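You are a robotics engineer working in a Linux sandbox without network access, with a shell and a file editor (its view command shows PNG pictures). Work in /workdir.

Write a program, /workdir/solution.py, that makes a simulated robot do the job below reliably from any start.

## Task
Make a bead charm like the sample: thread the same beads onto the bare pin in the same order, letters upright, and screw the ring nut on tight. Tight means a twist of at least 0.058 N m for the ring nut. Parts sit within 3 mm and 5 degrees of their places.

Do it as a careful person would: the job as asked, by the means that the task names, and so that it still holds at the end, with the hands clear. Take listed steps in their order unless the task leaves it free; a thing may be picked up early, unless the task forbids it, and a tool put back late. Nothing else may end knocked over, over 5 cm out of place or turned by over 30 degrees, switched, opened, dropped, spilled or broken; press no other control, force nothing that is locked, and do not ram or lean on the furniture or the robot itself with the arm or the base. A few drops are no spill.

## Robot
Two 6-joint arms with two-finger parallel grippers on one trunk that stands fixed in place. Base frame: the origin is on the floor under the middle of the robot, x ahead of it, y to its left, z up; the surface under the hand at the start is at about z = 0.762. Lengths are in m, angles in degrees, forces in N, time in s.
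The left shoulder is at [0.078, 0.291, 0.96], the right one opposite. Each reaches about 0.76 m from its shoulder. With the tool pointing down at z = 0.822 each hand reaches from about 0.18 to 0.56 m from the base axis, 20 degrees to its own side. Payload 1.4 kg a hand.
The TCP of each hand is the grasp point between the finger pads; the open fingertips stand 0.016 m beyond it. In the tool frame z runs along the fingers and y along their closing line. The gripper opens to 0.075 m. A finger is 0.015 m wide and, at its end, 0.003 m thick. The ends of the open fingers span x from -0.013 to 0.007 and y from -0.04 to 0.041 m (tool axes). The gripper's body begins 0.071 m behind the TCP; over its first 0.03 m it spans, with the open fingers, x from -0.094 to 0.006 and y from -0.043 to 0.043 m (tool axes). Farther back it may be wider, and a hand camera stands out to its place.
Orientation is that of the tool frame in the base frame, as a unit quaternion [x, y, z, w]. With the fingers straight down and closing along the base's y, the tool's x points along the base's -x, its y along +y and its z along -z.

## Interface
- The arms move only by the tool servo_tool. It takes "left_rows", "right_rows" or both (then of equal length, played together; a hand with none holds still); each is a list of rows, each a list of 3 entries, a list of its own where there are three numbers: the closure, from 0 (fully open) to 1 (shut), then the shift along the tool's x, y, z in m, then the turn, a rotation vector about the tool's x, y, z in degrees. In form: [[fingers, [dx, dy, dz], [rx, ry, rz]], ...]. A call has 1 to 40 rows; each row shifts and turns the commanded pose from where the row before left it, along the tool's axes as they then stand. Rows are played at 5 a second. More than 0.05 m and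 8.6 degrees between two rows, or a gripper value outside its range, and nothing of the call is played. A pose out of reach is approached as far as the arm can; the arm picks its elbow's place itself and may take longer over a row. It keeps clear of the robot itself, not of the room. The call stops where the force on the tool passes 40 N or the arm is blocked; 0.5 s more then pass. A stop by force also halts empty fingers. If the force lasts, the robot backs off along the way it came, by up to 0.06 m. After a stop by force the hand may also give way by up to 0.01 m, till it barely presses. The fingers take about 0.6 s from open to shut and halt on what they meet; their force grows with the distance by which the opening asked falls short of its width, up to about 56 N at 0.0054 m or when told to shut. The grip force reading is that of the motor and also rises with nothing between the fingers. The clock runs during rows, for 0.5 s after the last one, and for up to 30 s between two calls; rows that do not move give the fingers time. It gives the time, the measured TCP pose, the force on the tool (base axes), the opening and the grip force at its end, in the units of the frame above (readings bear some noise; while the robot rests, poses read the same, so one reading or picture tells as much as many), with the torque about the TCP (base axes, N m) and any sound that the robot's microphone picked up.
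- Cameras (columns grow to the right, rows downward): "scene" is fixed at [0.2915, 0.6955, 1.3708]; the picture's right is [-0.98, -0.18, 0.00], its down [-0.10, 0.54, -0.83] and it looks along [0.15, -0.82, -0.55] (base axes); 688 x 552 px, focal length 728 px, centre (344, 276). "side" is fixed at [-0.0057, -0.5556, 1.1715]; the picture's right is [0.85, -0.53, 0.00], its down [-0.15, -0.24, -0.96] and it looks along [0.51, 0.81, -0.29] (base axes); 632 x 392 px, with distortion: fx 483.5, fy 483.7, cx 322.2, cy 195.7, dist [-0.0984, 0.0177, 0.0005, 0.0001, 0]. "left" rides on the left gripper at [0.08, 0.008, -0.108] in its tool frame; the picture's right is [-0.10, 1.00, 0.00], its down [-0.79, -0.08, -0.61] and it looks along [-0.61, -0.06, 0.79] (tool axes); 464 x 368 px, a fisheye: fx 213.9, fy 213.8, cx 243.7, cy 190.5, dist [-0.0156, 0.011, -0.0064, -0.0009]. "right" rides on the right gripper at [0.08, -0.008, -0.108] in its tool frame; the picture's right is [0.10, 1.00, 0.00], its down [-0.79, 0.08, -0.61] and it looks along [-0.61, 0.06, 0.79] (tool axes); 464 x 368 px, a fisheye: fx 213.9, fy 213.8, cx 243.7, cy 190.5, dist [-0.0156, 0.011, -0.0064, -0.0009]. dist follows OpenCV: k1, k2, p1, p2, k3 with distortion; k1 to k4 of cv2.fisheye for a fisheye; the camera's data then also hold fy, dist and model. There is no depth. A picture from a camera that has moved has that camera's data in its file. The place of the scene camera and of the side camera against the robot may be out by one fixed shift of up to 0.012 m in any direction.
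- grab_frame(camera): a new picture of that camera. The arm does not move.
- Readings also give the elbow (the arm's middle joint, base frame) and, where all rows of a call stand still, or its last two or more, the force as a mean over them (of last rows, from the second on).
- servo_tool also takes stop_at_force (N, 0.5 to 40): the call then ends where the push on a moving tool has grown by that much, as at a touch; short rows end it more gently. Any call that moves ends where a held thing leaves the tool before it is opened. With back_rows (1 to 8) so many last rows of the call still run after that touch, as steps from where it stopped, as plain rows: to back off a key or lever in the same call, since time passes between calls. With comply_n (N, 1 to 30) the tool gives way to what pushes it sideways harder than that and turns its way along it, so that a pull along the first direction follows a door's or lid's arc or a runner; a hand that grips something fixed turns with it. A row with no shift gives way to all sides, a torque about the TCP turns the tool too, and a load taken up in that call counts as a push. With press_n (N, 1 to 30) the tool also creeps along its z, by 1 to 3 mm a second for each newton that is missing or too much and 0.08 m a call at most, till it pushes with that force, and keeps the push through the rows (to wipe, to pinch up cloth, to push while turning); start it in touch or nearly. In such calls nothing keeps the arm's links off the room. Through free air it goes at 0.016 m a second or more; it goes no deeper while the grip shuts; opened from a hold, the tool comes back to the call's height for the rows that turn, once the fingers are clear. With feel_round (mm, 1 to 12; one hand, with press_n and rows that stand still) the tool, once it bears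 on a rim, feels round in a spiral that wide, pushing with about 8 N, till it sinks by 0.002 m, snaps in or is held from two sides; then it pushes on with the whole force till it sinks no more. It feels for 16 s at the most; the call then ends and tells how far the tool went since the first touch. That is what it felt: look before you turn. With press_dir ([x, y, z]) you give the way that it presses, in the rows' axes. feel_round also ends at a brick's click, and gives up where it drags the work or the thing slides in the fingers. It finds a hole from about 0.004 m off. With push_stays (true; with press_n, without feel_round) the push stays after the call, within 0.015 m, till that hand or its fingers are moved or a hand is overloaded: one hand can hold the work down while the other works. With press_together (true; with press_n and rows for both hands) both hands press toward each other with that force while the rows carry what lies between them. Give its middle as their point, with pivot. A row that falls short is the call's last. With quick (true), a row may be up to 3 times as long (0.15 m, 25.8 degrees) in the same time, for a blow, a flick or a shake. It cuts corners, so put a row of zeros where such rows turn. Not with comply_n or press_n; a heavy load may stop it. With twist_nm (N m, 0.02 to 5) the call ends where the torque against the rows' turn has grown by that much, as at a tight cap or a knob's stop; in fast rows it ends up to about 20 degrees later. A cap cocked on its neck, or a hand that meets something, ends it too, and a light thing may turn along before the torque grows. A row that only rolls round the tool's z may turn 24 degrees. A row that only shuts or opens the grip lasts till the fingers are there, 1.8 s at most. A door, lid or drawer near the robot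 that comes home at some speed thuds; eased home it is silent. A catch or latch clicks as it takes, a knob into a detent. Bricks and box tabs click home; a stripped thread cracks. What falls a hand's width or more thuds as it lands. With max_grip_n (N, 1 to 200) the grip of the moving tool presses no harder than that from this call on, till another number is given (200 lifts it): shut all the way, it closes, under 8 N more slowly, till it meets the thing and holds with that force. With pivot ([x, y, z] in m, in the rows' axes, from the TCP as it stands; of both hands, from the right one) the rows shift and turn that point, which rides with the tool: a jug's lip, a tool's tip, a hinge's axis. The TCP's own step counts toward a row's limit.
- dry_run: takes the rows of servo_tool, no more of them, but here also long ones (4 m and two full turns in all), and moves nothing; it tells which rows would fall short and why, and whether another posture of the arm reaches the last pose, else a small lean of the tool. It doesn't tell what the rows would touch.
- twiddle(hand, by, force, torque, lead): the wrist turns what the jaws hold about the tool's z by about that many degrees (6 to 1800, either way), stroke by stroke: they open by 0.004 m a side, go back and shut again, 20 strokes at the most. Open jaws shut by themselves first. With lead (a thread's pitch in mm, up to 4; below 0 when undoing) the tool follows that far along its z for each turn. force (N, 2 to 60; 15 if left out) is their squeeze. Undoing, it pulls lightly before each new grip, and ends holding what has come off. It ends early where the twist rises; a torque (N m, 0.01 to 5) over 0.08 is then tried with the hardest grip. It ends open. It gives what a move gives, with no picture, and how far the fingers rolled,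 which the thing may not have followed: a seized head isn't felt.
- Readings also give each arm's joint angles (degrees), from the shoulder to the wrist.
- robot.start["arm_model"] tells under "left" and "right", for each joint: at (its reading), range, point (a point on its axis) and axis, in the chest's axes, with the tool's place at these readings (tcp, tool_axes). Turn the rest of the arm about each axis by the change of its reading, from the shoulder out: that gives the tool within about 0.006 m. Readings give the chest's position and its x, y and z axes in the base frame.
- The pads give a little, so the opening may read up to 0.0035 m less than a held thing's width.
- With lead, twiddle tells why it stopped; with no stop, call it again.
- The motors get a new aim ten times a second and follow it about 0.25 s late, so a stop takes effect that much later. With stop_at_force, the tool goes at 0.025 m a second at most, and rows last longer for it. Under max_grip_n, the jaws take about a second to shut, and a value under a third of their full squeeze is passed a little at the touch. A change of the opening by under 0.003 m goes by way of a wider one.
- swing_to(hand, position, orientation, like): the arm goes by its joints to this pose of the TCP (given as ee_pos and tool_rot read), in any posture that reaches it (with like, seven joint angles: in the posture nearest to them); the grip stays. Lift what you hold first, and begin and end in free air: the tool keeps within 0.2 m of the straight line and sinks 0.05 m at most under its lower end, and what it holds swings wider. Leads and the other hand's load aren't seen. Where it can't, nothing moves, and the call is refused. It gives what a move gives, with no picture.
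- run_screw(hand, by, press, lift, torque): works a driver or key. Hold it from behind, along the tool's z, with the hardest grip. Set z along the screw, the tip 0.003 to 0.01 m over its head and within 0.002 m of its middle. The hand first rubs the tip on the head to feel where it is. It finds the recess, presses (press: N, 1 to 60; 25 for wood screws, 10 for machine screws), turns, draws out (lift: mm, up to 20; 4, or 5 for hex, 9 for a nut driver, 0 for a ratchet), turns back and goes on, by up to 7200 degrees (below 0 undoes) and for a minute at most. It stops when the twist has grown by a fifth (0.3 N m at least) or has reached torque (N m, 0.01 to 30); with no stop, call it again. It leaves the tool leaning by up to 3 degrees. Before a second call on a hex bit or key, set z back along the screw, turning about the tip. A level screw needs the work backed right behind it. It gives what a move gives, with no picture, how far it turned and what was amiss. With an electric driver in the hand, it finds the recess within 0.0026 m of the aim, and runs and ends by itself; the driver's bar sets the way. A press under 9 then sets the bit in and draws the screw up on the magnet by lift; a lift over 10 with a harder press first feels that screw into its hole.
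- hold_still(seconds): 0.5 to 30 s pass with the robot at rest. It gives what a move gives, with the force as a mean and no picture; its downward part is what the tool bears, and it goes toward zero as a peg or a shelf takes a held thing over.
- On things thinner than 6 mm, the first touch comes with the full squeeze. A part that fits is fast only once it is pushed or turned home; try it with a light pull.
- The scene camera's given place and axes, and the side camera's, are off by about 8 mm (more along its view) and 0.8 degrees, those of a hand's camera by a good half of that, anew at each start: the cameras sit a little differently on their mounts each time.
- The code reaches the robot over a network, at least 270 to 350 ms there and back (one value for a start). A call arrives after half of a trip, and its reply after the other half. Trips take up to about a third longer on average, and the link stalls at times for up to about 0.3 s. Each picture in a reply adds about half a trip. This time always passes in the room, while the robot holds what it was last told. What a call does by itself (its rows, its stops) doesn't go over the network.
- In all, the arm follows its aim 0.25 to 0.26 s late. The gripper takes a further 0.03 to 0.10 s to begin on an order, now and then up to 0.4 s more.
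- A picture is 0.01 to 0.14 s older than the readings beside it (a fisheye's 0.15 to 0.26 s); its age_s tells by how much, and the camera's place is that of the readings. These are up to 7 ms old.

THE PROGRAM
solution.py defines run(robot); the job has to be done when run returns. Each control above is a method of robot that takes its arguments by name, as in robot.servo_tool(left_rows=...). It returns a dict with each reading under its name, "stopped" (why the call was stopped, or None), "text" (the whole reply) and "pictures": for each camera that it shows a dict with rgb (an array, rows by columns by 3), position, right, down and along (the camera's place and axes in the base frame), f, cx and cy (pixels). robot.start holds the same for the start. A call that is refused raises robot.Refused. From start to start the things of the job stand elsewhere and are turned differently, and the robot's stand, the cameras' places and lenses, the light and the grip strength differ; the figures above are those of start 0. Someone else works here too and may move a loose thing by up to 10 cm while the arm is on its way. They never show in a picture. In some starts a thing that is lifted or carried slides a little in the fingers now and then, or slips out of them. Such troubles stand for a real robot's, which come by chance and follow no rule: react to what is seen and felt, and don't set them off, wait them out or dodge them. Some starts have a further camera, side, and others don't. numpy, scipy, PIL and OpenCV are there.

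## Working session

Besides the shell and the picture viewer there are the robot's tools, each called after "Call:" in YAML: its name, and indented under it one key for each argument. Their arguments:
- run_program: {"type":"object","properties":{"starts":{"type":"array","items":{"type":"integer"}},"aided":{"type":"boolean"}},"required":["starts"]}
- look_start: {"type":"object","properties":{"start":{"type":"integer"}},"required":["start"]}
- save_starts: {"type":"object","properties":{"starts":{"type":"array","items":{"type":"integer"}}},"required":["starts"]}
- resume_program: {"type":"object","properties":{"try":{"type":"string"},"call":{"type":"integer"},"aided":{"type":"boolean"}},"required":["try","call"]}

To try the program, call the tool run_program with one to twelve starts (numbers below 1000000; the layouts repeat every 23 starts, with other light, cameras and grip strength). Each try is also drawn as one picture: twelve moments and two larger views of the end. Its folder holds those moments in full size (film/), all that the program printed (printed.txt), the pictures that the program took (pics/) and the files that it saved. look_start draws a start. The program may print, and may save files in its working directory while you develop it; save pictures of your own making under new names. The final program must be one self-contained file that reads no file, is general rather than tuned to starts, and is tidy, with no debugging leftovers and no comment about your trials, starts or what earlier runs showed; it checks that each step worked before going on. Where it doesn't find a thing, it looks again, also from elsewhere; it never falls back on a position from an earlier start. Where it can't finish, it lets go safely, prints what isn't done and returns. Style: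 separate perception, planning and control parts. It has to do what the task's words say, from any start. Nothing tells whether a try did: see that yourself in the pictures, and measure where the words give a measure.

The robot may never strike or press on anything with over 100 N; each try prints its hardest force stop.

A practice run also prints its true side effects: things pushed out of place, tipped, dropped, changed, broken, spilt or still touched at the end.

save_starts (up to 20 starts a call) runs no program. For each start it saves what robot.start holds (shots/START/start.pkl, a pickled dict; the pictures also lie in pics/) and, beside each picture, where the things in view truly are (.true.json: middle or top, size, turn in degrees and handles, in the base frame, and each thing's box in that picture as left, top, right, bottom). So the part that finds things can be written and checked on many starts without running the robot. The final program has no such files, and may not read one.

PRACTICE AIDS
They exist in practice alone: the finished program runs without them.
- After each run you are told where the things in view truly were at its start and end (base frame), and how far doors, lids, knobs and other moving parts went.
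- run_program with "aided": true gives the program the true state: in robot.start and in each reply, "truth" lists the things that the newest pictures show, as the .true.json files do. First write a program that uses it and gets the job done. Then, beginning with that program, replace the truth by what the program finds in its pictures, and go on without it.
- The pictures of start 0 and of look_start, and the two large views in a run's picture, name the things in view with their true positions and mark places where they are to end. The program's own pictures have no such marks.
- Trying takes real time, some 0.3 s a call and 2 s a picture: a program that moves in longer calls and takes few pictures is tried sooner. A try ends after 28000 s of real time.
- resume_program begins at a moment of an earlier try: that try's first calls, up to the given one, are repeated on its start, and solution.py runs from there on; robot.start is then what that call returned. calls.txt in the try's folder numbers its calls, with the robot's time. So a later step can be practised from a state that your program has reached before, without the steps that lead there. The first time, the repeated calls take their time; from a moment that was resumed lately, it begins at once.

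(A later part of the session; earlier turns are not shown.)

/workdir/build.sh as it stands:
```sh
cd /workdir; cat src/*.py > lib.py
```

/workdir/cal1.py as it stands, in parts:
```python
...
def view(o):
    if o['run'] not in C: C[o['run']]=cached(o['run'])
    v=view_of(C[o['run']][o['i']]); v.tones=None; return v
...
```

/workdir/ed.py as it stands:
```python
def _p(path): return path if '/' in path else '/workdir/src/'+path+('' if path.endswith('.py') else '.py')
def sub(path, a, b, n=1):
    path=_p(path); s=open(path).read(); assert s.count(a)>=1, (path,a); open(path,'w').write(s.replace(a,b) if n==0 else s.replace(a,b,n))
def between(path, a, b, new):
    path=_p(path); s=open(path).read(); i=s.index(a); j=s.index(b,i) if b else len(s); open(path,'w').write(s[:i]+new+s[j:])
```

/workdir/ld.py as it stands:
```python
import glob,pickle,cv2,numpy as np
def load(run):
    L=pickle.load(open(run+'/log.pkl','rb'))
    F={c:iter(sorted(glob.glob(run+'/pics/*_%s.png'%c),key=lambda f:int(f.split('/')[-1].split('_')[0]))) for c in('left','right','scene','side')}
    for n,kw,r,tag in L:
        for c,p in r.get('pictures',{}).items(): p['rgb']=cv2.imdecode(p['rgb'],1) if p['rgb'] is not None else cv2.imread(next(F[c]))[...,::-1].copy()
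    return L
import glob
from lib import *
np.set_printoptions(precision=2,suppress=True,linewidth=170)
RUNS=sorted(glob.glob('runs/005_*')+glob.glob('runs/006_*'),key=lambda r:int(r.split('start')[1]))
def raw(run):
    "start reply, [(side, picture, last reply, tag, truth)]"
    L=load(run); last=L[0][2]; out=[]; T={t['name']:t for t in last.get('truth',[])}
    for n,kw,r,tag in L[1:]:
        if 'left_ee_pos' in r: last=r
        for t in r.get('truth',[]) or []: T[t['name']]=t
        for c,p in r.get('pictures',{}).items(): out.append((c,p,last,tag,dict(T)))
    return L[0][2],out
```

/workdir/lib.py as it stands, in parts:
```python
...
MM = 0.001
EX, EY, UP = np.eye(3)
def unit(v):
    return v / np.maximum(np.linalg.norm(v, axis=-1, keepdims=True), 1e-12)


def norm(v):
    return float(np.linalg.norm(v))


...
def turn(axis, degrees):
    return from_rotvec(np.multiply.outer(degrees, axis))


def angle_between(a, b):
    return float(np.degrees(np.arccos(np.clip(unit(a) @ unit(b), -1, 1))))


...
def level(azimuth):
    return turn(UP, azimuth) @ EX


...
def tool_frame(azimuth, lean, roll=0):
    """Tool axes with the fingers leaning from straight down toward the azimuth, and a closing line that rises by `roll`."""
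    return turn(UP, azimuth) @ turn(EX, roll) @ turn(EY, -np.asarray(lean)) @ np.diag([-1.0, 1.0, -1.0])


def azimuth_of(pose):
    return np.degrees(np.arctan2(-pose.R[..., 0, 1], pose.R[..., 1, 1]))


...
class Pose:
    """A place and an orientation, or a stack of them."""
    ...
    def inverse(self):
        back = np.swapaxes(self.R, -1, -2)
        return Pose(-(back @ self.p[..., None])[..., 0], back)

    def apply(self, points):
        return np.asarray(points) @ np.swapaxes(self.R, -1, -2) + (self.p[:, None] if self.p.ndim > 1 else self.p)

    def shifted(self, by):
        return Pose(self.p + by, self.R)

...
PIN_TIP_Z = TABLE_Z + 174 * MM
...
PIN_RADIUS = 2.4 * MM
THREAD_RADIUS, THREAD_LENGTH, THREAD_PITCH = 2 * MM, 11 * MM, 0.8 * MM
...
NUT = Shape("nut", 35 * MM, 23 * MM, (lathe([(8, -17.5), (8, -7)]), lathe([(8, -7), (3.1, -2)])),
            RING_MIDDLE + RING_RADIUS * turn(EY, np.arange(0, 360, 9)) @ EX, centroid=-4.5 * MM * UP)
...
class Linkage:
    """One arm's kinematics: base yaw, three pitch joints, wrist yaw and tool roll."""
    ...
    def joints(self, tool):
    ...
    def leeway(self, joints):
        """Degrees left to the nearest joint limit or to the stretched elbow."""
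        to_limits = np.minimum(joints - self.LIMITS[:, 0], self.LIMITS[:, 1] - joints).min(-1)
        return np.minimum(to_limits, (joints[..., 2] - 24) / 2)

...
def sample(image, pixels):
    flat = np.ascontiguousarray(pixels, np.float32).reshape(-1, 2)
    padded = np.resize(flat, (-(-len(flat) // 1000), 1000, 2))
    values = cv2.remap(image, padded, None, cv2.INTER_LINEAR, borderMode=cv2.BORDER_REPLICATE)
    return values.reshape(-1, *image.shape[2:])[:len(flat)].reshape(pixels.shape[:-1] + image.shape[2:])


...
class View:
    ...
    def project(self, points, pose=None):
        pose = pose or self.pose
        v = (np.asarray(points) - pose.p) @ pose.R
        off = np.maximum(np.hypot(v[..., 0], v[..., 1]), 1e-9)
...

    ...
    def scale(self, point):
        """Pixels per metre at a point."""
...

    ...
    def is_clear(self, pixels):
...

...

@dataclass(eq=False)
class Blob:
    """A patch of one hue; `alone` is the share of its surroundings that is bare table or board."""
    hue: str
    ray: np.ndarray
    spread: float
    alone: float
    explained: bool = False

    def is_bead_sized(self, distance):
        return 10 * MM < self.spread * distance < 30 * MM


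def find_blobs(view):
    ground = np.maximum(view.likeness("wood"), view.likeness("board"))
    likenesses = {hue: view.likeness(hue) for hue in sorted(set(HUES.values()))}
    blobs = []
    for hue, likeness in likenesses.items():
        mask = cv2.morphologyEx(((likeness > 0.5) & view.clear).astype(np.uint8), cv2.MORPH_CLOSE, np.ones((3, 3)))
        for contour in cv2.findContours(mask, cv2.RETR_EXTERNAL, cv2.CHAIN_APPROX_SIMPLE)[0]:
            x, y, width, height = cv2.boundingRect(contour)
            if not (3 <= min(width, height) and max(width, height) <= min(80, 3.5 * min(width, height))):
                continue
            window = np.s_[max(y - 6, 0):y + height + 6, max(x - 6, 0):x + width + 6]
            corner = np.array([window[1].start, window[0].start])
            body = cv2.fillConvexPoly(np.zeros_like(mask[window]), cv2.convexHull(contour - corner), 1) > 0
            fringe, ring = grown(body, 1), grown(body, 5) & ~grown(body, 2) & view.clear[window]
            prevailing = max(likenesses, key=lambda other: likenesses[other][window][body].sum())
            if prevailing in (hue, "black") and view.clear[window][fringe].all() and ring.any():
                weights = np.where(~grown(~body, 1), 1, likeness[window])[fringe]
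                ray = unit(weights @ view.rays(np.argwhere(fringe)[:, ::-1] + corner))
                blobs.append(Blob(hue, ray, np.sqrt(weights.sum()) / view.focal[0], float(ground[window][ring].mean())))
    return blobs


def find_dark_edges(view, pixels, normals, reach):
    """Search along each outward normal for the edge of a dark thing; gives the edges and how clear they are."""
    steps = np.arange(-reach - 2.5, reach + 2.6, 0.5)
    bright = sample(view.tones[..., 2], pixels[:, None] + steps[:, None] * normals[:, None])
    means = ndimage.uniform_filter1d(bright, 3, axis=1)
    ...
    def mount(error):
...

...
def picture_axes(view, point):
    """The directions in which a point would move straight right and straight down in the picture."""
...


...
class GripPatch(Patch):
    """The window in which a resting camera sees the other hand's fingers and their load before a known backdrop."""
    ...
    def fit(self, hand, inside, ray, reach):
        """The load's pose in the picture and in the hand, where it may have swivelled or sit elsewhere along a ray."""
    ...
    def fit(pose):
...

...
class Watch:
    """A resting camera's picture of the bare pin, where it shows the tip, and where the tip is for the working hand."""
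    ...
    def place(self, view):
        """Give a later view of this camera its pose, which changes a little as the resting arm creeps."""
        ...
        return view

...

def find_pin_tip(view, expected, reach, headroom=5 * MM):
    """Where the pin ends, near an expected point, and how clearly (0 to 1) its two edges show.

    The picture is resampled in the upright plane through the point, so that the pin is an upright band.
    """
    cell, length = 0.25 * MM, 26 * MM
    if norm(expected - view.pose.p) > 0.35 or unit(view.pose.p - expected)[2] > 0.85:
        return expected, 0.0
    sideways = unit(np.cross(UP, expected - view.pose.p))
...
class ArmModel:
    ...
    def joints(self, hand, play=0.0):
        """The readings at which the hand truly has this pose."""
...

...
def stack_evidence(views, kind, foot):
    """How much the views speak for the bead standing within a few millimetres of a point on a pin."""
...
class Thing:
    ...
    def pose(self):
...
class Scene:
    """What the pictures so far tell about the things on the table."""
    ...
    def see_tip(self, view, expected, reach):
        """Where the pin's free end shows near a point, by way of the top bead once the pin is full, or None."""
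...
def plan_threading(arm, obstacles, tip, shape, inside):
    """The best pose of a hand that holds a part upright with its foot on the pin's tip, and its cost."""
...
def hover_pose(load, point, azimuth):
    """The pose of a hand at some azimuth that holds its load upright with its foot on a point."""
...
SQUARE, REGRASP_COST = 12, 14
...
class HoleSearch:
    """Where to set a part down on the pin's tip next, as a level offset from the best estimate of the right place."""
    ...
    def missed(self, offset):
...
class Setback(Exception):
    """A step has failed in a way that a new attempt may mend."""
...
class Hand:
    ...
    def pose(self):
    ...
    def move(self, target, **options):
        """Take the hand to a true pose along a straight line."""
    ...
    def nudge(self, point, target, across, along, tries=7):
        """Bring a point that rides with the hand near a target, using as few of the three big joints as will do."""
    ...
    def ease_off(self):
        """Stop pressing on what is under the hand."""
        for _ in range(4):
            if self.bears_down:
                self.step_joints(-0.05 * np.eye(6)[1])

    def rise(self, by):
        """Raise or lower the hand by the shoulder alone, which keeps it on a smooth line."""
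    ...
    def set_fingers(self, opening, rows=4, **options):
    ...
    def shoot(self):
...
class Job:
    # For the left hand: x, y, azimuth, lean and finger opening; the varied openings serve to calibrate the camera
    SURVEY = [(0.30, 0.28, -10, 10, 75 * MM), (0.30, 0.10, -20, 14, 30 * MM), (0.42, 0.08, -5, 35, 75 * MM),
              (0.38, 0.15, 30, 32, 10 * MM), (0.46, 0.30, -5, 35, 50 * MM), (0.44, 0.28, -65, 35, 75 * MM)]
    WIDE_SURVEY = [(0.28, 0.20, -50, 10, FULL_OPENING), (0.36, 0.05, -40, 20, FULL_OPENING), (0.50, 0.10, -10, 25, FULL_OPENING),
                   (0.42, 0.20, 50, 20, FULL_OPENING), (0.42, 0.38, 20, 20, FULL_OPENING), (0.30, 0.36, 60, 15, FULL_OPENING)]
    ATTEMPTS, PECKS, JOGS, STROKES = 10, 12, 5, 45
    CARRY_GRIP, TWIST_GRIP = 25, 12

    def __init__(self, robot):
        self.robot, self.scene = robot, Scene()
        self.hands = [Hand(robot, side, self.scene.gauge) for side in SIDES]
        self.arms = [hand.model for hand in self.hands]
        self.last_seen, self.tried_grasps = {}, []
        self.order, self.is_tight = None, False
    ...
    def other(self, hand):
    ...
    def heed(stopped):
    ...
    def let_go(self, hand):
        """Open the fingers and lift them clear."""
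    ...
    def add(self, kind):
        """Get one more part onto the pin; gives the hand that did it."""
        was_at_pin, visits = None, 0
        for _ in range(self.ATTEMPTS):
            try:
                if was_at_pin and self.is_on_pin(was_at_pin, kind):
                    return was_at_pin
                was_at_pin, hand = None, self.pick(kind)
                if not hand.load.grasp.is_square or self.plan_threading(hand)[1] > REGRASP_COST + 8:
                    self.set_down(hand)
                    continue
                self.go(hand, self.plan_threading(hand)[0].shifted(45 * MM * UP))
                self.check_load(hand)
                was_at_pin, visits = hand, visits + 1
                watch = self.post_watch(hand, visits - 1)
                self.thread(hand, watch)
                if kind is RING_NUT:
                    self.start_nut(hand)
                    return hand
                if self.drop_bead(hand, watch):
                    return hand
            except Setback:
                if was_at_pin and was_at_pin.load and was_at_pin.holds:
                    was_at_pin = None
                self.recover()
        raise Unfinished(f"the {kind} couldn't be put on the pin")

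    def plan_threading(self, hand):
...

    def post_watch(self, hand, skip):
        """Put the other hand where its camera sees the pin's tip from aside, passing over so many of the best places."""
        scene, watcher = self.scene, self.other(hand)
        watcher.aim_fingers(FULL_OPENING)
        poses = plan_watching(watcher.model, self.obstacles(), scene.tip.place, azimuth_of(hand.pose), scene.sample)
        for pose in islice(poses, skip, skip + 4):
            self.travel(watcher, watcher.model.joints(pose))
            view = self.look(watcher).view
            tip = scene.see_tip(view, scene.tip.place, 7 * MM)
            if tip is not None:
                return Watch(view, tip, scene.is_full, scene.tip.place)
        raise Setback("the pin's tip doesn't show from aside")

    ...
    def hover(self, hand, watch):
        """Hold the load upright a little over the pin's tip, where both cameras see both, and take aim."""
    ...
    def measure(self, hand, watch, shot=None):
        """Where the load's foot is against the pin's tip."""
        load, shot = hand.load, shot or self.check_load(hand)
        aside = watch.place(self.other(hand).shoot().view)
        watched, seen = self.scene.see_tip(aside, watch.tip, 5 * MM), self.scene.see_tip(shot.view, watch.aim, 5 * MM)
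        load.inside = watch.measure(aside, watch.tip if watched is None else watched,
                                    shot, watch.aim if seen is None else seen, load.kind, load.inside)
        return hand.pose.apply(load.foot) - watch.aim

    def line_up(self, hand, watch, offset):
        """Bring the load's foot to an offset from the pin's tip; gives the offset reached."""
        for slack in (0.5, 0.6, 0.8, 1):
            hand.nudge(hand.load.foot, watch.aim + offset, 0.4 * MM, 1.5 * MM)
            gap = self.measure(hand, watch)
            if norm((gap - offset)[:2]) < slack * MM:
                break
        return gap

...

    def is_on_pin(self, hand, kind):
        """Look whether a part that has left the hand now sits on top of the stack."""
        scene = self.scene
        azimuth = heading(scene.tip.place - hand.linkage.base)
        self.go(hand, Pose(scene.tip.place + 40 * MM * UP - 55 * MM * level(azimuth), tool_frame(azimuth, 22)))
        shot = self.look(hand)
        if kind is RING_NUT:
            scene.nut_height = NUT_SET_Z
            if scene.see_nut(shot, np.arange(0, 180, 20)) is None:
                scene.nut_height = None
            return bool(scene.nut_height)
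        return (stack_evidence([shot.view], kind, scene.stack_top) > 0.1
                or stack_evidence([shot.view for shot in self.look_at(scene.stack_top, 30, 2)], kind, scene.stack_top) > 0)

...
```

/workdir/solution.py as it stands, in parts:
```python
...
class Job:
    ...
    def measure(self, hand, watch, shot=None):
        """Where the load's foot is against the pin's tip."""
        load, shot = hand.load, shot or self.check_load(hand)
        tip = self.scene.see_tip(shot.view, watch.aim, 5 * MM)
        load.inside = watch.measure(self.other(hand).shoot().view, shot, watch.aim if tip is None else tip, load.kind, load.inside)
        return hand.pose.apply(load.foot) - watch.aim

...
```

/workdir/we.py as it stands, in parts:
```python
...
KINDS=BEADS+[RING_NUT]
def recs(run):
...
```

```bash
cd /workdir && cat > we3.py <<'EOF'
from we import *
def prep(run):
    out=[]; lastb=None
    for i,(d,b,v,shot) in enumerate(recs(run)):
        cnt=0 if d['back']!=lastb else cnt+1; lastb=d['back']
        if (cnt>5 and cnt%5) or d['tag']=='thread' or not d['truth'] or d['pin']['tilt']>0: continue
        k=KINDS[d['kind']]; w=Watch(b,d['tip'],True,d['aim']); w.place(v); inside=Pose(*d['inside'])
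        hand=shot.hand.shifted(w.tip-w.aim)
        load,ins=GripPatch(v,b,hand.apply(inside.p),k,shot.view.opening).fit(hand,inside,unit((inside.p-shot.arm.mount.p)*(1,0,1)),11*MM)
        out.append(dict(i=i,cnt=cnt,load=load.p,middle=shot.hand.apply(ins.p)))
    return run,out
if __name__=='__main__':
    from multiprocessing import Pool
    with Pool(2) as p: R=dict(p.map(prep,[os.path.basename(r) for r in glob.glob('runs/025_start*')]))
    pickle.dump(R,open('we3.pkl','wb'))
EOF
time python3 we3.py
cat > we4.py <<'EOF'
from we import *
import lib
def tipfit(view, expected, reach, T, headroom=5*MM):
    cell, length = 0.25 * MM, 26 * MM
    sideways = unit(np.cross(UP, expected - view.pose.p))
    xs, zs = np.arange(-reach - 5 * MM, reach + 5 * MM, cell), np.arange(-reach - length, reach + headroom, cell)
    points = expected + xs[:, None] * sideways + zs[:, None, None] * UP
    pixels = view.project(points)
    strip = np.log(sample(view.rgb, pixels) + 20)
    pixel = 1 / view.scale(expected) / cell
    across, upward = (np.linalg.norm(ndimage.gaussian_filter(strip, (0.7 * pixel, 0.4 * pixel, 0), order=order), axis=-1) * pixel for order in ((0, 1, 0), (1, 0, 0)))
    across, upward = (view.is_clear(pixels) * slope / (slope + 0.08) for slope in (across, upward))
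    half = round(PIN_RADIUS / cell)
    def aside(image, cells): return np.roll(image, cells, axis=1), np.roll(image, -cells, axis=1)
    band = np.minimum(*aside(across, half)) - 0.5 * np.minimum(*aside(across, half + round(2.5 * pixel)))
    end = ndimage.uniform_filter1d(upward, half, axis=1) - np.minimum(*aside(upward, 2 * half))
    sums = np.cumsum(band, axis=0)
    def mean_below(distance): return (sums - np.roll(sums, round(distance / cell), axis=0)) * cell / distance
    score = mean_below(length) + 0.6 * mean_below(4 * MM) - 0.6 * mean_below(-headroom) + 0.3 * end
    off = np.hypot(xs, zs[:, None]) / reach
    s=np.where(off < 1, score - 0.1 * off ** 2, -1); best = np.unravel_index(np.argmax(s), score.shape)
    far_rim = THREAD_RADIUS * np.tan(np.arcsin(unit(view.pose.p - expected)[2]))
    res=[]
    for t in T:
        w=np.exp((s-s.max())/t)*(np.linalg.norm(points-points[best],axis=-1)<2.5*MM); res.append(np.tensordot(w,points)/w.sum()-far_rim*UP)
    return res, score[best]
def follow(b,v,tip,half=5*MM):
    side=unit(np.cross(UP,tip-v.pose.p)); pts=tip+np.arange(-half,half+1e-6,0.5*MM)[:,None,None]*side-np.arange(3,25)[:,None]*MM*UP
    shifts=np.arange(-5,5.01,0.1)*MM
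    a=np.log(sample(b.rgb,b.project(pts))+20); c=np.log(sample(v.rgb,v.project(pts+shifts[:,None,None,None]*side))+20)
    d=c-a; d-=np.median(d,axis=1,keepdims=True)
    cost=np.log1p(np.sum(d*d,-1)/0.1**2).mean((1,2))+0.1*(shifts/(5*MM))**2
    return tip+shifts[np.argmin(cost)]*side
T=(1e-4,0.03,0.07,0.15)
def ev(a):
    run,Q=a; Q={q['i']:q for q in Q}; out=[]; bt={}
    for i,(d,b,v,shot) in enumerate(recs(run)):
        if i not in Q: continue
        q=Q[i]; Watch(b,d['tip'],True,d['aim']).place(v)
        if d['back'] not in bt: bt[d['back']]=tipfit(b,d['tip'],4*MM,T)[0]
        cur=tipfit(v,d['tip'],5*MM,T)[0]; own=tipfit(shot.view,d['aim'],5*MM,T)[0]; sh=follow(b,v,d['tip'])-d['tip']
        true=np.array(d['truth']['centre'])-np.r_[d['pin']['centre'][:2],PIN_TIP_Z]; Z=turn(UP,-azimuth_of(shot.hand))
        def err(wt,st,z):
            (right, down), (own_right, own_down) = picture_axes(v, d['tip']), picture_axes(shot.view, d['aim'])
            right, own_right = (unit(np.cross(UP, np.cross(*axes))) for axes in ((right, down), (own_right, own_down)))
            w=q['load']-np.r_[wt[:2],z]
            return Z@(np.linalg.solve([right, own_right, down],[right@w,own_right@(q['middle']-st),down@w])-true)*1e3
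        B=bt[d['back']]
        out.append((q['cnt'],d['kind'],[[err(wt,own[t],B[t][2]) for wt in (B[t],B[t]+sh,cur[t],(B[t]+sh+cur[t])/2)] for t in range(len(T))]))
    return out
if __name__=='__main__':
    from multiprocessing import Pool
    with Pool(2) as p: R=sum(p.map(ev,pickle.load(open('we3.pkl','rb')).items()),[])
    pickle.dump(R,open('we4.pkl','wb'))
    E=np.array([r[2] for r in R]); c=np.array([r[0] for r in R]); ok=np.abs(E[:,0,1]).max(1)<5; print(len(R),(~ok).sum())
    for nm,m in(('early',c<3),('late',c>=8)):
        for t in range(len(T)): print(nm,T[t],' | '.join('%s %s'%(n,np.sqrt((E[m&ok,t,j]**2).mean(0)).round(2)) for j,n in enumerate(('back','reg','cur','mix'))),'mean reg',E[m&ok,t,1].mean(0))
EOF
time python3 we4.py
```

```text
410 6
early 0.0001 back [0.73 0.51 1.27] | reg [0.7  0.51 1.27] | cur [0.81 0.5  1.3 ] | mix [0.62 0.51 1.28] mean reg [0.01 0.06 0.37]
early 0.03 back [0.68 0.46 1.26] | reg [0.65 0.46 1.26] | cur [0.76 0.45 1.28] | mix [0.57 0.46 1.27] mean reg [0.01 0.07 0.4 ]
early 0.07 back [0.66 0.44 1.25] | reg [0.62 0.45 1.25] | cur [0.71 0.44 1.27] | mix [0.56 0.44 1.26] mean reg [0.03 0.06 0.43]
early 0.15 back [0.65 0.44 1.23] | reg [0.61 0.44 1.24] | cur [0.67 0.43 1.26] | mix [0.54 0.44 1.25] mean reg [0.05 0.06 0.44]
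late 0.0001 back [1.64 0.65 1.23] | reg [0.74 0.66 1.25] | cur [1.22 0.63 1.25] | mix [0.83 0.65 1.24] mean reg [0.16 0.13 0.06]
late 0.03 back [1.6  0.61 1.22] | reg [0.71 0.62 1.24] | cur [1.14 0.59 1.24] | mix [0.79 0.61 1.24] mean reg [0.18 0.11 0.06]
late 0.07 back [1.57 0.58 1.18] | reg [0.68 0.6  1.2 ] | cur [1.06 0.58 1.21] | mix [0.76 0.59 1.2 ] mean reg [0.19 0.1  0.08]
late 0.15 back [1.56 0.57 1.16] | reg [0.67 0.58 1.18] | cur [1.   0.57 1.19] | mix [0.74 0.57 1.18] mean reg [0.19 0.1  0.09]
real	2m48.570s
user	4m16.648s
sys	0m14.731s

real	1m24.357s
user	2m7.303s
sys	0m12.758s
```

```bash
cd /workdir && python3 - <<'EOF'
from ed import *
between('24_match.py','@dataclass(eq=False)\nclass Watch','def find_pin_tip','''@dataclass(eq=False)
class Watch:
    """A resting camera's picture of the pin alone, where it shows the tip, and where the tip is for the working hand."""
    backdrop: View
    tip: np.ndarray
    aim: np.ndarray
    is_full: bool
    knows_height: bool

    def _tip_in(self, view):
        """Where the tip shows in a later view: the resting arm creeps, and the pin gives way when it is touched."""
        sideways, half = unit(np.cross(UP, self.tip - view.pose.p)), 13 if self.is_full else 5
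        points = self.tip + MM * (np.arange(-half, half + 0.1, 0.5)[:, None, None] * sideways - np.arange(3, 25)[:, None] * UP)
        shifts = np.arange(-5, 5.01, 0.1)
        before = sample(self.backdrop.rgb, self.backdrop.project(points))
        changes = np.log((sample(view.rgb, view.project(points + MM * shifts[:, None, None, None] * sideways)) + 20) / (before + 20))
        changes -= np.median(changes, axis=1, keepdims=True)
        costs = np.log1p(np.sum(changes ** 2, axis=-1) / 0.1 ** 2).mean((1, 2)) + (shifts / 16) ** 2
        return self.tip + MM * shifts[np.argmin(costs)] * sideways

    def measure(self, view, shot, seen_tip, kind, inside):
        """Renew the aim from this camera's view and from the working hand's shot; gives the load's pose in that hand."""
        view.pose = self.backdrop.pose @ self.backdrop.as_read.inverse() @ view.as_read
        hand = shot.hand.shifted(self.tip - self.aim)
        patch = GripPatch(view, self.backdrop, hand.apply(inside.p), kind, shot.view.opening)
        load, inside = patch.fit(hand, inside, unit((inside.p - shot.arm.mount.p) * (1, 0, 1)), 11 * MM)
        middle = shot.hand.apply(inside.p)
        (right, down), (own_right, own_down) = picture_axes(view, self.tip), picture_axes(shot.view, self.aim)
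        watched, seen = load.p - self._tip_in(view), middle - seen_tip
        right, own_right = (unit(np.cross(UP, np.cross(*axes))) for axes in ((right, down), (own_right, own_down)))
        third, height = (down, down @ watched) if self.knows_height else (own_down, own_down @ seen)
        gap = np.linalg.solve([right, own_right, third], [right @ watched, own_right @ seen, height])
        if not self.knows_height:
            self.tip, self.knows_height = self.tip + watched - gap, True
        self.aim = middle - gap
        return inside


''')
sub('24_match.py','''    off = np.hypot(xs, zs[:, None]) / reach
    best = np.unravel_index(np.argmax(np.where(off < 1, score - 0.1 * off ** 2, -1)), score.shape)
    far_rim = THREAD_RADIUS * np.tan(np.arcsin(unit(view.pose.p - expected)[2]))
    return points[best] - far_rim * UP, score[best]''','''    off = np.hypot(xs, zs[:, None]) / reach
    odds = np.exp((score - 0.1 * off ** 2) / 0.15) * (off < 1)
    best = np.unravel_index(np.argmax(odds), odds.shape)
    odds *= np.linalg.norm(points - points[best], axis=-1) < 2.5 * MM
    far_rim = THREAD_RADIUS * np.tan(np.arcsin(unit(view.pose.p - expected)[2]))
    return np.tensordot(odds, points) / odds.sum() - far_rim * UP, score[best]''')
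sub('60_job.py','''        aside = watch.place(self.other(hand).shoot().view)
        watched, seen = self.scene.see_tip(aside, watch.tip, 5 * MM), self.scene.see_tip(shot.view, watch.aim, 5 * MM)
        load.inside = watch.measure(aside, watch.tip if watched is None else watched,
                                    shot, watch.aim if seen is None else seen, load.kind, load.inside)
''','''        tip = self.scene.see_tip(shot.view, watch.aim, 5 * MM)
        load.inside = watch.measure(self.other(hand).shoot().view, shot, watch.aim if tip is None else tip, load.kind, load.inside)
''')
sub('60_job.py','''Watch(view, tip, scene.is_full, scene.tip.place)''','''Watch(view, tip, scene.tip.place, scene.is_full, knows_height=scene.is_full)''')
between('60_job.py','    def line_up(','    def is_on_pin','''    def line_up(self, hand, watch, offset, slack):
        """Bring the load's foot to an offset from the pin's tip; gives the offset reached."""
        for leniency in (1, 1.3, 1.6, 2):
            hand.nudge(hand.load.foot, watch.aim + offset, 0.8 * slack, 2 * MM)
            gap = self.measure(hand, watch)
            if norm((gap - offset)[:2]) < leniency * slack:
                break
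        return gap

    def thread(self, hand, watch):
        """Set the load down on the pin's tip, a little elsewhere each time, until the pin goes into its hole."""
        shape = hand.load.kind.shape
        search = HoleSearch(shape)
        self.hover(hand, watch)
        for _ in range(self.PECKS):
            above = self.line_up(hand, watch, search.best() + 5 * MM * UP, 0.55 * search.catch)
            hand.rise(-above[2] - 8 * MM)
            gap = self.measure(hand, watch)
            if shape is not NUT and -9 * MM < gap[2] < -2.5 * MM:
                hand.rise(-gap[2] - THREAD_LENGTH - MM)
                gap = self.measure(hand, watch)
            if gap[2] < -(2.2 if shape is NUT else 6) * MM and norm(gap[:2]) < 4 * MM:
                return
            search.missed(above)
            hand.rise(6 * MM - gap[2])
            if angle_between(hand.pose.R @ hand.load.inside.axis, UP) > 8 or norm(gap[:2]) > 4 * MM:
                self.hover(hand, watch)
        raise Setback("the pin doesn't go into the hole")

    def jog(self, hand, width, count):
        """Free a bead from the shoulder below the pin's thread: tap it from both sides, or take it and let it fall anew."""
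        middle, opening = hand.pose, hand.opening
        if count % 2:
            hand.set_fingers(0, rows=5, max_grip_n=self.TWIST_GRIP)
            hand.move(middle.shifted(MM * (3 * UP + 3 * level(azimuth_of(middle) + 90 * (count - 1)))), speed=0.1)
            hand.set_fingers(opening)
            hand.move(middle, speed=0.1)
            return
        hand.set_fingers(width + 3 * MM, rows=2)
        for side in (1, -1, 0):
            hand.move(middle.shifted(side * (4.5 + count / 3) * MM * middle.R[:, 1]), speed=0.1)
        hand.set_fingers(opening, rows=2)

    def drop_bead(self, hand, watch):
        """Let a threaded bead slide down the pin; tells whether it is seen to have done so."""
        scene, kind = self.scene, hand.load.kind
        hand.set_fingers(hand.load.grasp.opening)
        for count in range(self.JOGS + 1):
            own, aside = hand.shoot().view, self.other(hand).shoot().view
            hanging = stack_evidence([own], kind, watch.aim - THREAD_LENGTH * UP)
            is_down = stack_evidence([aside], kind, scene.stack_top) > max(hanging, 0.1)
            if is_down or count == self.JOGS or (count > 1 and hanging < -0.3):
                break
            self.jog(hand, kind.shape.width, count)
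        self.last_seen[kind] = np.r_[watch.aim[:2], Scene.BEAD_Z]
        self.let_go(hand)
        return is_down

''')
sub('60_job.py','ATTEMPTS, PECKS, JOGS, STROKES = 10, 12, 5, 45','ATTEMPTS, PECKS, JOGS, STROKES = 10, 10, 9, 45')
sub('60_job.py','''        for _ in range(4):
            self.heed(hand.move(hover_pose(''','''        for _ in range(4):
            if not self.can_thread(hand):
                raise Setback(f"the {load.kind} has turned in the fingers")
            self.heed(hand.move(hover_pose(''')
sub('60_job.py','''                if not hand.load.grasp.is_square or self.plan_threading(hand)[1] > REGRASP_COST + 8:''','''                if not self.can_thread(hand):''')
sub('60_job.py','''    def post_watch(''','''    def can_thread(self, hand):
        return hand.load.grasp.is_square and self.plan_threading(hand)[1] < REGRASP_COST + 8

    def post_watch(''')
EOF
sh build.sh; cat > fe.py <<'EOF'
from lib import *
np.set_printoptions(precision=1,suppress=True,linewidth=170)
l=Linkage(np.array([0.06,0.3,0.96]))
for lean in (-25,-20,-15,-10,-5):
    print(lean,[ (round(r,2),round(float(l.leeway(l.joints(Pose(np.array([0.06+r,0.3,0.772]),tool_frame(0,lean))))))) for r in np.arange(0.25,0.56,0.05)])
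EOF
python3 fe.py; cat pt.py | head -40; sed -n '/== orange/,$p' runs/025_start11/notes.txt | head -0; python3 - <<'EOF'
from ld import *
s,P=raw('runs/025_start11'); print({k:v['centre'] for k,v in P[-1][4].items()})
EOF
```

```text
-25 [(np.float64(0.25), 30), (np.float64(0.3), 21), (np.float64(0.35), 10), (np.float64(0.4), -14), (np.float64(0.45), -14), (np.float64(0.5), -14), (np.float64(0.55), -14)]
-20 [(np.float64(0.25), 36), (np.float64(0.3), 28), (np.float64(0.35), 18), (np.float64(0.4), 2), (np.float64(0.45), -11), (np.float64(0.5), -10), (np.float64(0.55), -10)]
-15 [(np.float64(0.25), 42), (np.float64(0.3), 35), (np.float64(0.35), 26), (np.float64(0.4), 13), (np.float64(0.45), -7), (np.float64(0.5), -6), (np.float64(0.55), -6)]
-10 [(np.float64(0.25), 47), (np.float64(0.3), 40), (np.float64(0.35), 31), (np.float64(0.4), 20), (np.float64(0.45), -5), (np.float64(0.5), -5), (np.float64(0.55), -5)]
-5 [(np.float64(0.25), 50), (np.float64(0.3), 43), (np.float64(0.35), 35), (np.float64(0.4), 25), (np.float64(0.45), 11), (np.float64(0.5), -5), (np.float64(0.55), -5)]
"""planning test on the true layouts"""
import pickle,sys,time
from lib import *
np.set_printoptions(precision=1,suppress=True,linewidth=170)
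TR=pickle.load(open('truth.pkl','rb'))
st=pickle.load(open('shots/0/start.pkl','rb'))
class Rb: start=st
ORDER=[BEADS[i] for i in (0,3,10,9,8,7,1,5)]
def box(t): return filled(chart_cells(cv2.boxPoints((t['centre'][:2],t['size'][:2],t['yaw']))))
def job_of(k):
    T,C=TR[k]; j=Job(Rb); sc=j.scene; pin=np.array(T['charm pin']['centre'])
    sc.tip=sc.gauge.add_landmark(np.r_[pin[:2],PIN_TIP_Z],np.ones(3))
    sc.sample=np.r_[T['sample charm']['centre'][:2] if 'sample charm' in T else pin[:2]+(0.16,-0.12),SAMPLE_FOOT_Z]
    sc.board=distance_to(box(T.get('bead board',dict(centre=pin+(-.025,.175,0),size=[.17,.225],yaw=-90))))
    P=chart_points(0); cl=(P[...,0]<.2)|(P[...,0]>.8)
    for c in C: cl|=box(c)
    sc.clutter=distance_to(cl)
    for kind in BEADS+[RING_NUT]:
        t=T.get(str(kind))
        if t:
            R=turn(UP,t['yaw'])@turn(EX,90*(t['tilt']>60)); th=sc.add_thing(HUES[kind.colour],np.array(t['centre'])+R@kind.shape.centroid); th.kind=kind; th.R=R; th.belief=1; th.t=t
    return j
def lean_of(P): return np.degrees(np.arcsin(np.clip(P.axis@level(azimuth_of(P)),-1,1)))
if __name__=='__main__':
    tot=[];t0=time.time()
    for k in range(23):
        j=job_of(k); sc=j.scene; row=[]
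        for kind in ORDER+[RING_NUT]:
            th=sc.find(kind)
            if th:
                g=plan_grasp(j.arms,sc,th); tot.append(g.cost); d=th.pose.p-sc.tip.place
                ends,rest=Obstacles(sc,th).arm_gaps(g.arm,g.arm.joints(g.pose)[None],g.opening)
                if g.cost>12: row.append('%s@%.0f/%.0f:%s%.0f/%.0f/%.0f%s c%.0f g%.0f'%(kind.letter or kind.colour[0],norm(d[:2])*1e3,heading(d),'LR'[j.arms.index(g.arm)],azimuth_of(g.pose),lean_of(g.pose),np.degrees(np.arcsin(g.pose.R[2,1])),'' if g.is_square else '*',g.cost,1e3*min(ends[0,0],rest[0,0])))
                sc.things.remove(th)
            sc.stack.append(kind)
        print(k,' | '.join(row))
    print(len(tot),np.histogram(tot,[0,5,12,20,30,50,1e9])[0],(time.time()-t0)/len(tot))
{'black disc bead': [0.51, -0.045, 0.796], 'teal barrel bead': [0.51, -0.045, 0.813], 'green letter bead': [0.509, -0.045, 0.833], 'yellow letter bead': [0.509, -0.045, 0.851], 'orange letter bead': [0.515, 0.096, 0.827], 'pink letter bead': [0.601, 0.237, 0.771], 'white disc bead': [0.42, -0.163, 0.768], 'purple round bead': [0.406, -0.088, 0.771], 'ring nut': [0.414, -0.219, 0.779], 'folder': [0.445, 0.429, 0.81], 'paste tub lid': [0.46, 0.702, 0.908], 'paste tub': [0.46, 0.702, 0.836], 'red round bead': [0.458, 0.13, 0.777], 'white letter bead': [0.513, 0.185, 0.777], 'yellow disc bead': [0.403, 0.075, 0.774], 'bead board': [0.485, 0.13, 0.765], 'charm pin': [0.51, -0.045, 0.855], 'blue barrel bead': [0.568, 0.13, 0.779], 'sample charm': [0.624, -0.266, 0.866]}
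```

```bash
cd /workdir && ls && wc -l src/*.py dev/*.py && cat dev/trace.py dev/log.py
```

```text
an1.py
an10.py
an11.py
an12.py
an13.py
an14.py
an15.py
an16.py
an17.py
an18.py
an2.py
an3.py
an4.py
an5.py
an6.py
an7.py
an8.py
an9.py
build.sh
c1.txt
c2.txt
cal0.pkl
cal0.py
cal1.py
ch.py
cl.py
cm.py
cs.py
dev
dr.py
dr2.py
dr3.py
dr4.py
dr5.py
e1.py
e2.py
ed.py
ev1.py
ev1.sh
ev2.py
ev3.py
explib.py
fake.py
fe.py
fr.py
ims0.pkl
ims1.pkl
kin.py
kin0.py
lay.py
ld.py
lib.py
mk.sh
mk_truth.py
mont.py
mt.py
nb.sh
nt.sh
par.sh
pics
plot.py
prep.py
pt.py
pt2.py
pt3.py
pv.py
pv2.py
rg.pkl
rg.py
rp.py
runs
shots
solution.py
src
src_old
src_v2
src_v3
start0
t1.py
t2.py
t3.py
t4.py
t5.py
t6.py
tr.py
truth.pkl
v
v1.py
w1.py
w2.py
w3.py
w4.py
w5.py
w6.py
wd.py
we.pkl
we.py
we2.py
we3.pkl
we3.py
we4.pkl
we4.py
   111 src/00_head.py
   143 src/10_known.py
    75 src/12_arm.py
   203 src/20_view.py
   405 src/24_match.py
   142 src/30_gauge.py
   343 src/32_chart.py
   375 src/40_plan.py
   170 src/50_control.py
   475 src/60_job.py
   121 dev/aid.py
    23 dev/aid2.py
    33 dev/e10.py
    30 dev/e11.py
    55 dev/e3.py
    15 dev/e4.py
     9 dev/e5.py
    18 dev/e6.py
    23 dev/e7.py
    33 dev/e8.py
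    30 dev/e9.py
    21 dev/log.py
     8 dev/m13.py
    94 dev/trace.py
  2955 total
import time as _time, traceback as _tb
_f = open('notes.txt', 'w')
TAP = None; JOB = None; _stack = []
def _fmt(x):
    if isinstance(x, np.ndarray): return ','.join('%.1f' % v for v in x.ravel())
    if isinstance(x, (float, np.floating)): return '%.2f' % x
    return str(x)
def say(*a): print(*map(_fmt, a), file=_f, flush=True)
def now(): return max(r.get('t', 0) for _, _, r, _ in TAP.log[-3:])
def tru(kind):
    t = TAP.truth.get(str(kind)); return t
def tc(kind):
    t = tru(kind); return np.array(t['centre']) if t else np.full(3, np.nan)
def tys(kind):
    t = tru(kind); return 'y%.0f t%.0f' % (t['yaw'], t['tilt']) if t else ''
def ttip(): return np.r_[tc('charm pin')[:2], PIN_TIP_Z]
def tilt_of(R): return np.degrees(np.arccos(np.clip(R[2, 2], -1, 1)))
def wrapfn(owner, name, after=None, before=None, tag=False):
    f = owner[name] if isinstance(owner, dict) else getattr(owner, name)
    def g(*a, **k):
        if tag: _stack.append(name); TAP.tag = '/'.join(_stack)
        if before: before(*a, **k)
        try: r = f(*a, **k)
        except (Setback, Unfinished) as e:
            if not getattr(e, 'told', 0): say('!!', name, type(e).__name__, e); e.told = 1
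            raise
        finally:
            if tag: _stack.pop(); TAP.tag = '/'.join(_stack)
        if after: after(r, *a, **k)
        return r
    if isinstance(owner, dict): owner[name] = g
    else: setattr(owner, name, g)
G = globals()
def _surveyed(r, job):
    sc = job.scene; say('survey t', now(), 'tip', (sc.tip.place - ttip())[:2] * 1e3, ''.join(k.letter or k.colour[0] for k in job.order), 'things', len(sc.things), 'missing', [str(k) for k in job.order + [RING_NUT] if not sc.find(k)])
def _grasp(g, arms, sc, th, like=None, un=()):
    say(' plan', 'LR'[arms.index(g.arm)], 'az %.0f lean %.0f%s eff %.0f cost %.1f' % (azimuth_of(g.pose), np.degrees(np.arcsin(g.pose.axis @ level(azimuth_of(g.pose)))), ('r%.0f' % np.degrees(np.arcsin(g.pose.R[2, 1])) if abs(g.pose.R[2, 1]) > .01 else '') + '*' * (not g.is_square), lean_against(right_way_up(th.kind.shape, g.pose.inverse() @ th.pose).axis), g.cost), 'at', th.pose.p * 1e3, 'err', (th.pose.p - tc(th.kind)) * 1e3, 'y%.0f t%.0f' % (heading(th.R[:, 0]), tilt_of(th.R)), '/', tys(th.kind), 'B', th.belief)
_last = {}
def _held(r, shot, kind, inside, doubt=False):
    m = _fits[1:3]; P = shot.hand @ r
    if r is inside or norm(r.p - inside.p) > 1.2 * MM or angle_between(r.axis, inside.axis) > 3 or doubt:
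        say('  held', 'UNSEEN' if r is inside else (r.p - inside.p) * 1e3, 'turn %.0f t%.0f' % (angle_between(r.axis, inside.axis), tilt_of(P.R)), '/', tys(kind), 'B', m[0].belief, 'cost', np.array([f.cost for f in _fits[1:]]).round(), 'ang %.0f' % angle_between(m[0].pose.axis, m[1].pose.axis), 'op', shot.view.opening * 1e3)
_fits = []
wrapfn(Patch, 'refine', lambda r, *a, **k: _fits.append(r))
def _relerr(job, hand):
    "believed minus true place of the load against the tip: depth, side, up"
    ld = hand.load; e = ((hand.pose @ ld.inside).p - job.scene.tip.place) - (tc(ld.kind) - ttip())
    return turn(UP, -azimuth_of(hand.pose)) @ e * 1e3
DATA = []
def npics(): return sum(len(e[2].get('pictures', {})) for e in TAP.log[1:])
def _pose(P): return (P.p.copy(), P.R.copy())
def _premeasure(w, view, shot, seen, kind, inside):
    DATA.append(dict(kind=(BEADS + [RING_NUT]).index(kind), pic=npics() - 1, back=_last['back'], wcam=_pose(w.backdrop.pose), hcam=_pose(shot.view.pose), hand=_pose(shot.hand), mount=_pose(shot.arm.mount), wmount=_pose(_last['wmount']),
        inside=_pose(inside), tip=w.tip.copy(), aim=w.aim.copy(), knows=w.knows_height, seen=seen.copy(), lost=seen is w.aim, opening=shot.view.opening, truth=tru(kind), pin=tru('charm pin')))
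wrapfn(Watch, 'measure', before=_premeasure)
def _measure(r, job, hand, watch, shot=None):
    k = hand.load.kind; Z = turn(UP, -azimuth_of(hand.pose)); d = DATA[-1]; ins = hand.load.inside
    true = tc(k) + hand.pose.R @ ins.R @ k.shape.foot - ttip()
    say('   gap', _stack[-1][:4], Z @ r * 1e3, 'err', Z @ (r - true) * 1e3, 'slide %.1f swiv %.0f' % (norm(ins.p - d['inside'][0]) * 1e3, angle_between(ins.axis, d['inside'][1][:, 2])), 't%.0f' % tilt_of(hand.pose.R @ ins.R), tys(k), 'pin t%.0f' % tru('charm pin')['tilt'], 'LOST' * d['lost'], 'n', len(TAP.log))
def _posted(w, job, hand, skip):
    _last.update(back=npics() - 1, wmount=job.other(hand).model.mount); v = w.backdrop.pose.p - w.tip
    say('  watch d %.0f aside %.0f' % (norm(v) * 1e3, wrap(heading(-v) - azimuth_of(hand.pose))), 'off', (w.tip - job.scene.tip.place) * 1e3, 'clar', _last.get('tip', 0))
def _ring(r, job, hand, az, guess, doubt): say('  ring az %.0f guess %.0f+-%.0f ring %.0f' % (az, guess % 180, doubt, r % 180), '/ %.0f' % (tru(RING_NUT)['yaw'] % 180 if tru(RING_NUT) else -1), 'z', job.scene.nut_height * 1e3, tc(RING_NUT)[2] * 1e3, 'B', _last['track'].belief)
def _twist(r, job, hand, by, speed, tq): say('  twist by %.0f' % by, 'end %.0f' % azimuth_of(hand.pose), 'op', _last['op'], hand.opening * 1e3, 'F', hand.reply[hand.side + '_grasp_force'], (r or '')[:70][28:])
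wrapfn(Job, 'survey', _surveyed, tag=True)
wrapfn(Job, 'add', before=lambda job, k: say('==', k, 't', now(), 'cpu %.0f' % _time.process_time()))
for _n in ('approach', 'pick', 'line_up', 'hover', 'is_on_pin', 'thread', 'drop_bead', 'start_nut', 'tighten', 'check_charm', 'travel', 'check_load'): wrapfn(Job, _n, tag=_n not in ('travel', 'check_load'))
for _n in ('set_down', 'recover', 'look_at', 'sweep', 'jog'): wrapfn(Job, _n, before=lambda *a, n=_n: 'survey' in _stack[:1] and n == 'sweep' or say(' >', n), tag=True)
wrapfn(G, 'plan_grasp', _grasp)
def _route(r, arm, ob, start, goal, op, load=None):
    path = np.vstack([np.linspace(a, b, 30) for a, b in zip([start] + r, r)]); g = np.minimum(*[x[:, 0] for x in ob.arm_gaps(arm, path, op, load)])
    if g.min() < min(0.025, 0.8 * g[0], 0.8 * g[-1]): say('  ROUTE', len(r), np.array([g[0], g.min(), g[-1]]) * 1e3)
wrapfn(G, 'plan_route', _route)
wrapfn(G, 'track', lambda r, *a, **k: _last.update(track=r))
wrapfn(G, 'find_pin_tip', lambda r, *a, **k: _last.update(tip=r[1]))
wrapfn(G, 'see_held', _held, lambda *a, **k: _fits.clear())
wrapfn(G, 'stack_evidence', lambda r, v, k, f: say('  stack', r, 'true z', tc(k)[2] * 1e3, tys(k)))
wrapfn(G, 'read_stack', lambda r, *a: say(' read', ''.join(k.letter or k.colour[0] for k in r[0]), r[1]))
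wrapfn(G, 'plan_strokes', lambda r, *a: say(' range', np.array(r)))
wrapfn(Scene, 'inspect', lambda r, sc, shot, th: th in sc.things or say(' gone'))
wrapfn(Scene, 'follow_up', lambda r, sc, shot, th: say('  follow', r, 'err', (th.pose.p - tc(th.kind)) * 1e3, 'y%.0f t%.0f' % (heading(th.R[:, 0]), tilt_of(th.R)), 'B', _last['track'].belief))
wrapfn(Hand, 'ease_off', before=lambda h: h.bears_down and say('  TOUCH', h.reply[h.side + '_contact_force'][2]))
wrapfn(HoleSearch, 'best', lambda r, s: say('  aim', np.array([norm(r) * 1e3])))
wrapfn(Job, 'measure', _measure)
wrapfn(Job, 'post_watch', _posted, tag=True)
wrapfn(Job, 'face_ring', _ring, tag=True)
wrapfn(Job, 'twist', _twist, before=lambda job, hand, *a: _last.update(op=hand.opening * 1e3))
_run = run
def run(robot):
    global TAP
    TAP = Tap(robot)
    try: _run(TAP)
    except Exception: say(_tb.format_exc()); print(_tb.format_exc()[-900:])
    finally: say('end t', now(), 'calls', len(TAP.log), 'cpu %.0f' % _time.process_time()); TAP.save(); _pickle.dump(DATA, open('data.pkl', 'wb'))


import pickle as _pickle
np.set_printoptions(precision=4, suppress=True, linewidth=170)
CAP = 950
class Tap:
    """records every call"""
    def __init__(s, robot):
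        s._r = robot; s.start = robot.start; s.Refused = robot.Refused; s.log = [('start', {}, robot.start, '')]; s.tag = ''
        s.truth = {t['name']: t for t in robot.start.get('truth', [])}
    def __getattr__(s, name):
        f = getattr(s._r, name)
        def call(**kw):
            if len(s.log) > CAP: raise RuntimeError('call cap')
            r = f(**kw); s.log.append((name, kw, _lean(r), s.tag))
            for t in r.get('truth', []) or []: s.truth[t['name']] = t
            return r
        return call
    def save(s):
        _pickle.dump([(n, kw, _lean(r), tag) for n, kw, r, tag in s.log], open('log.pkl', 'wb'))
def _lean(r): return dict(r, pictures={c: dict(p, rgb=None) for c, p in r.get('pictures', {}).items()})
```

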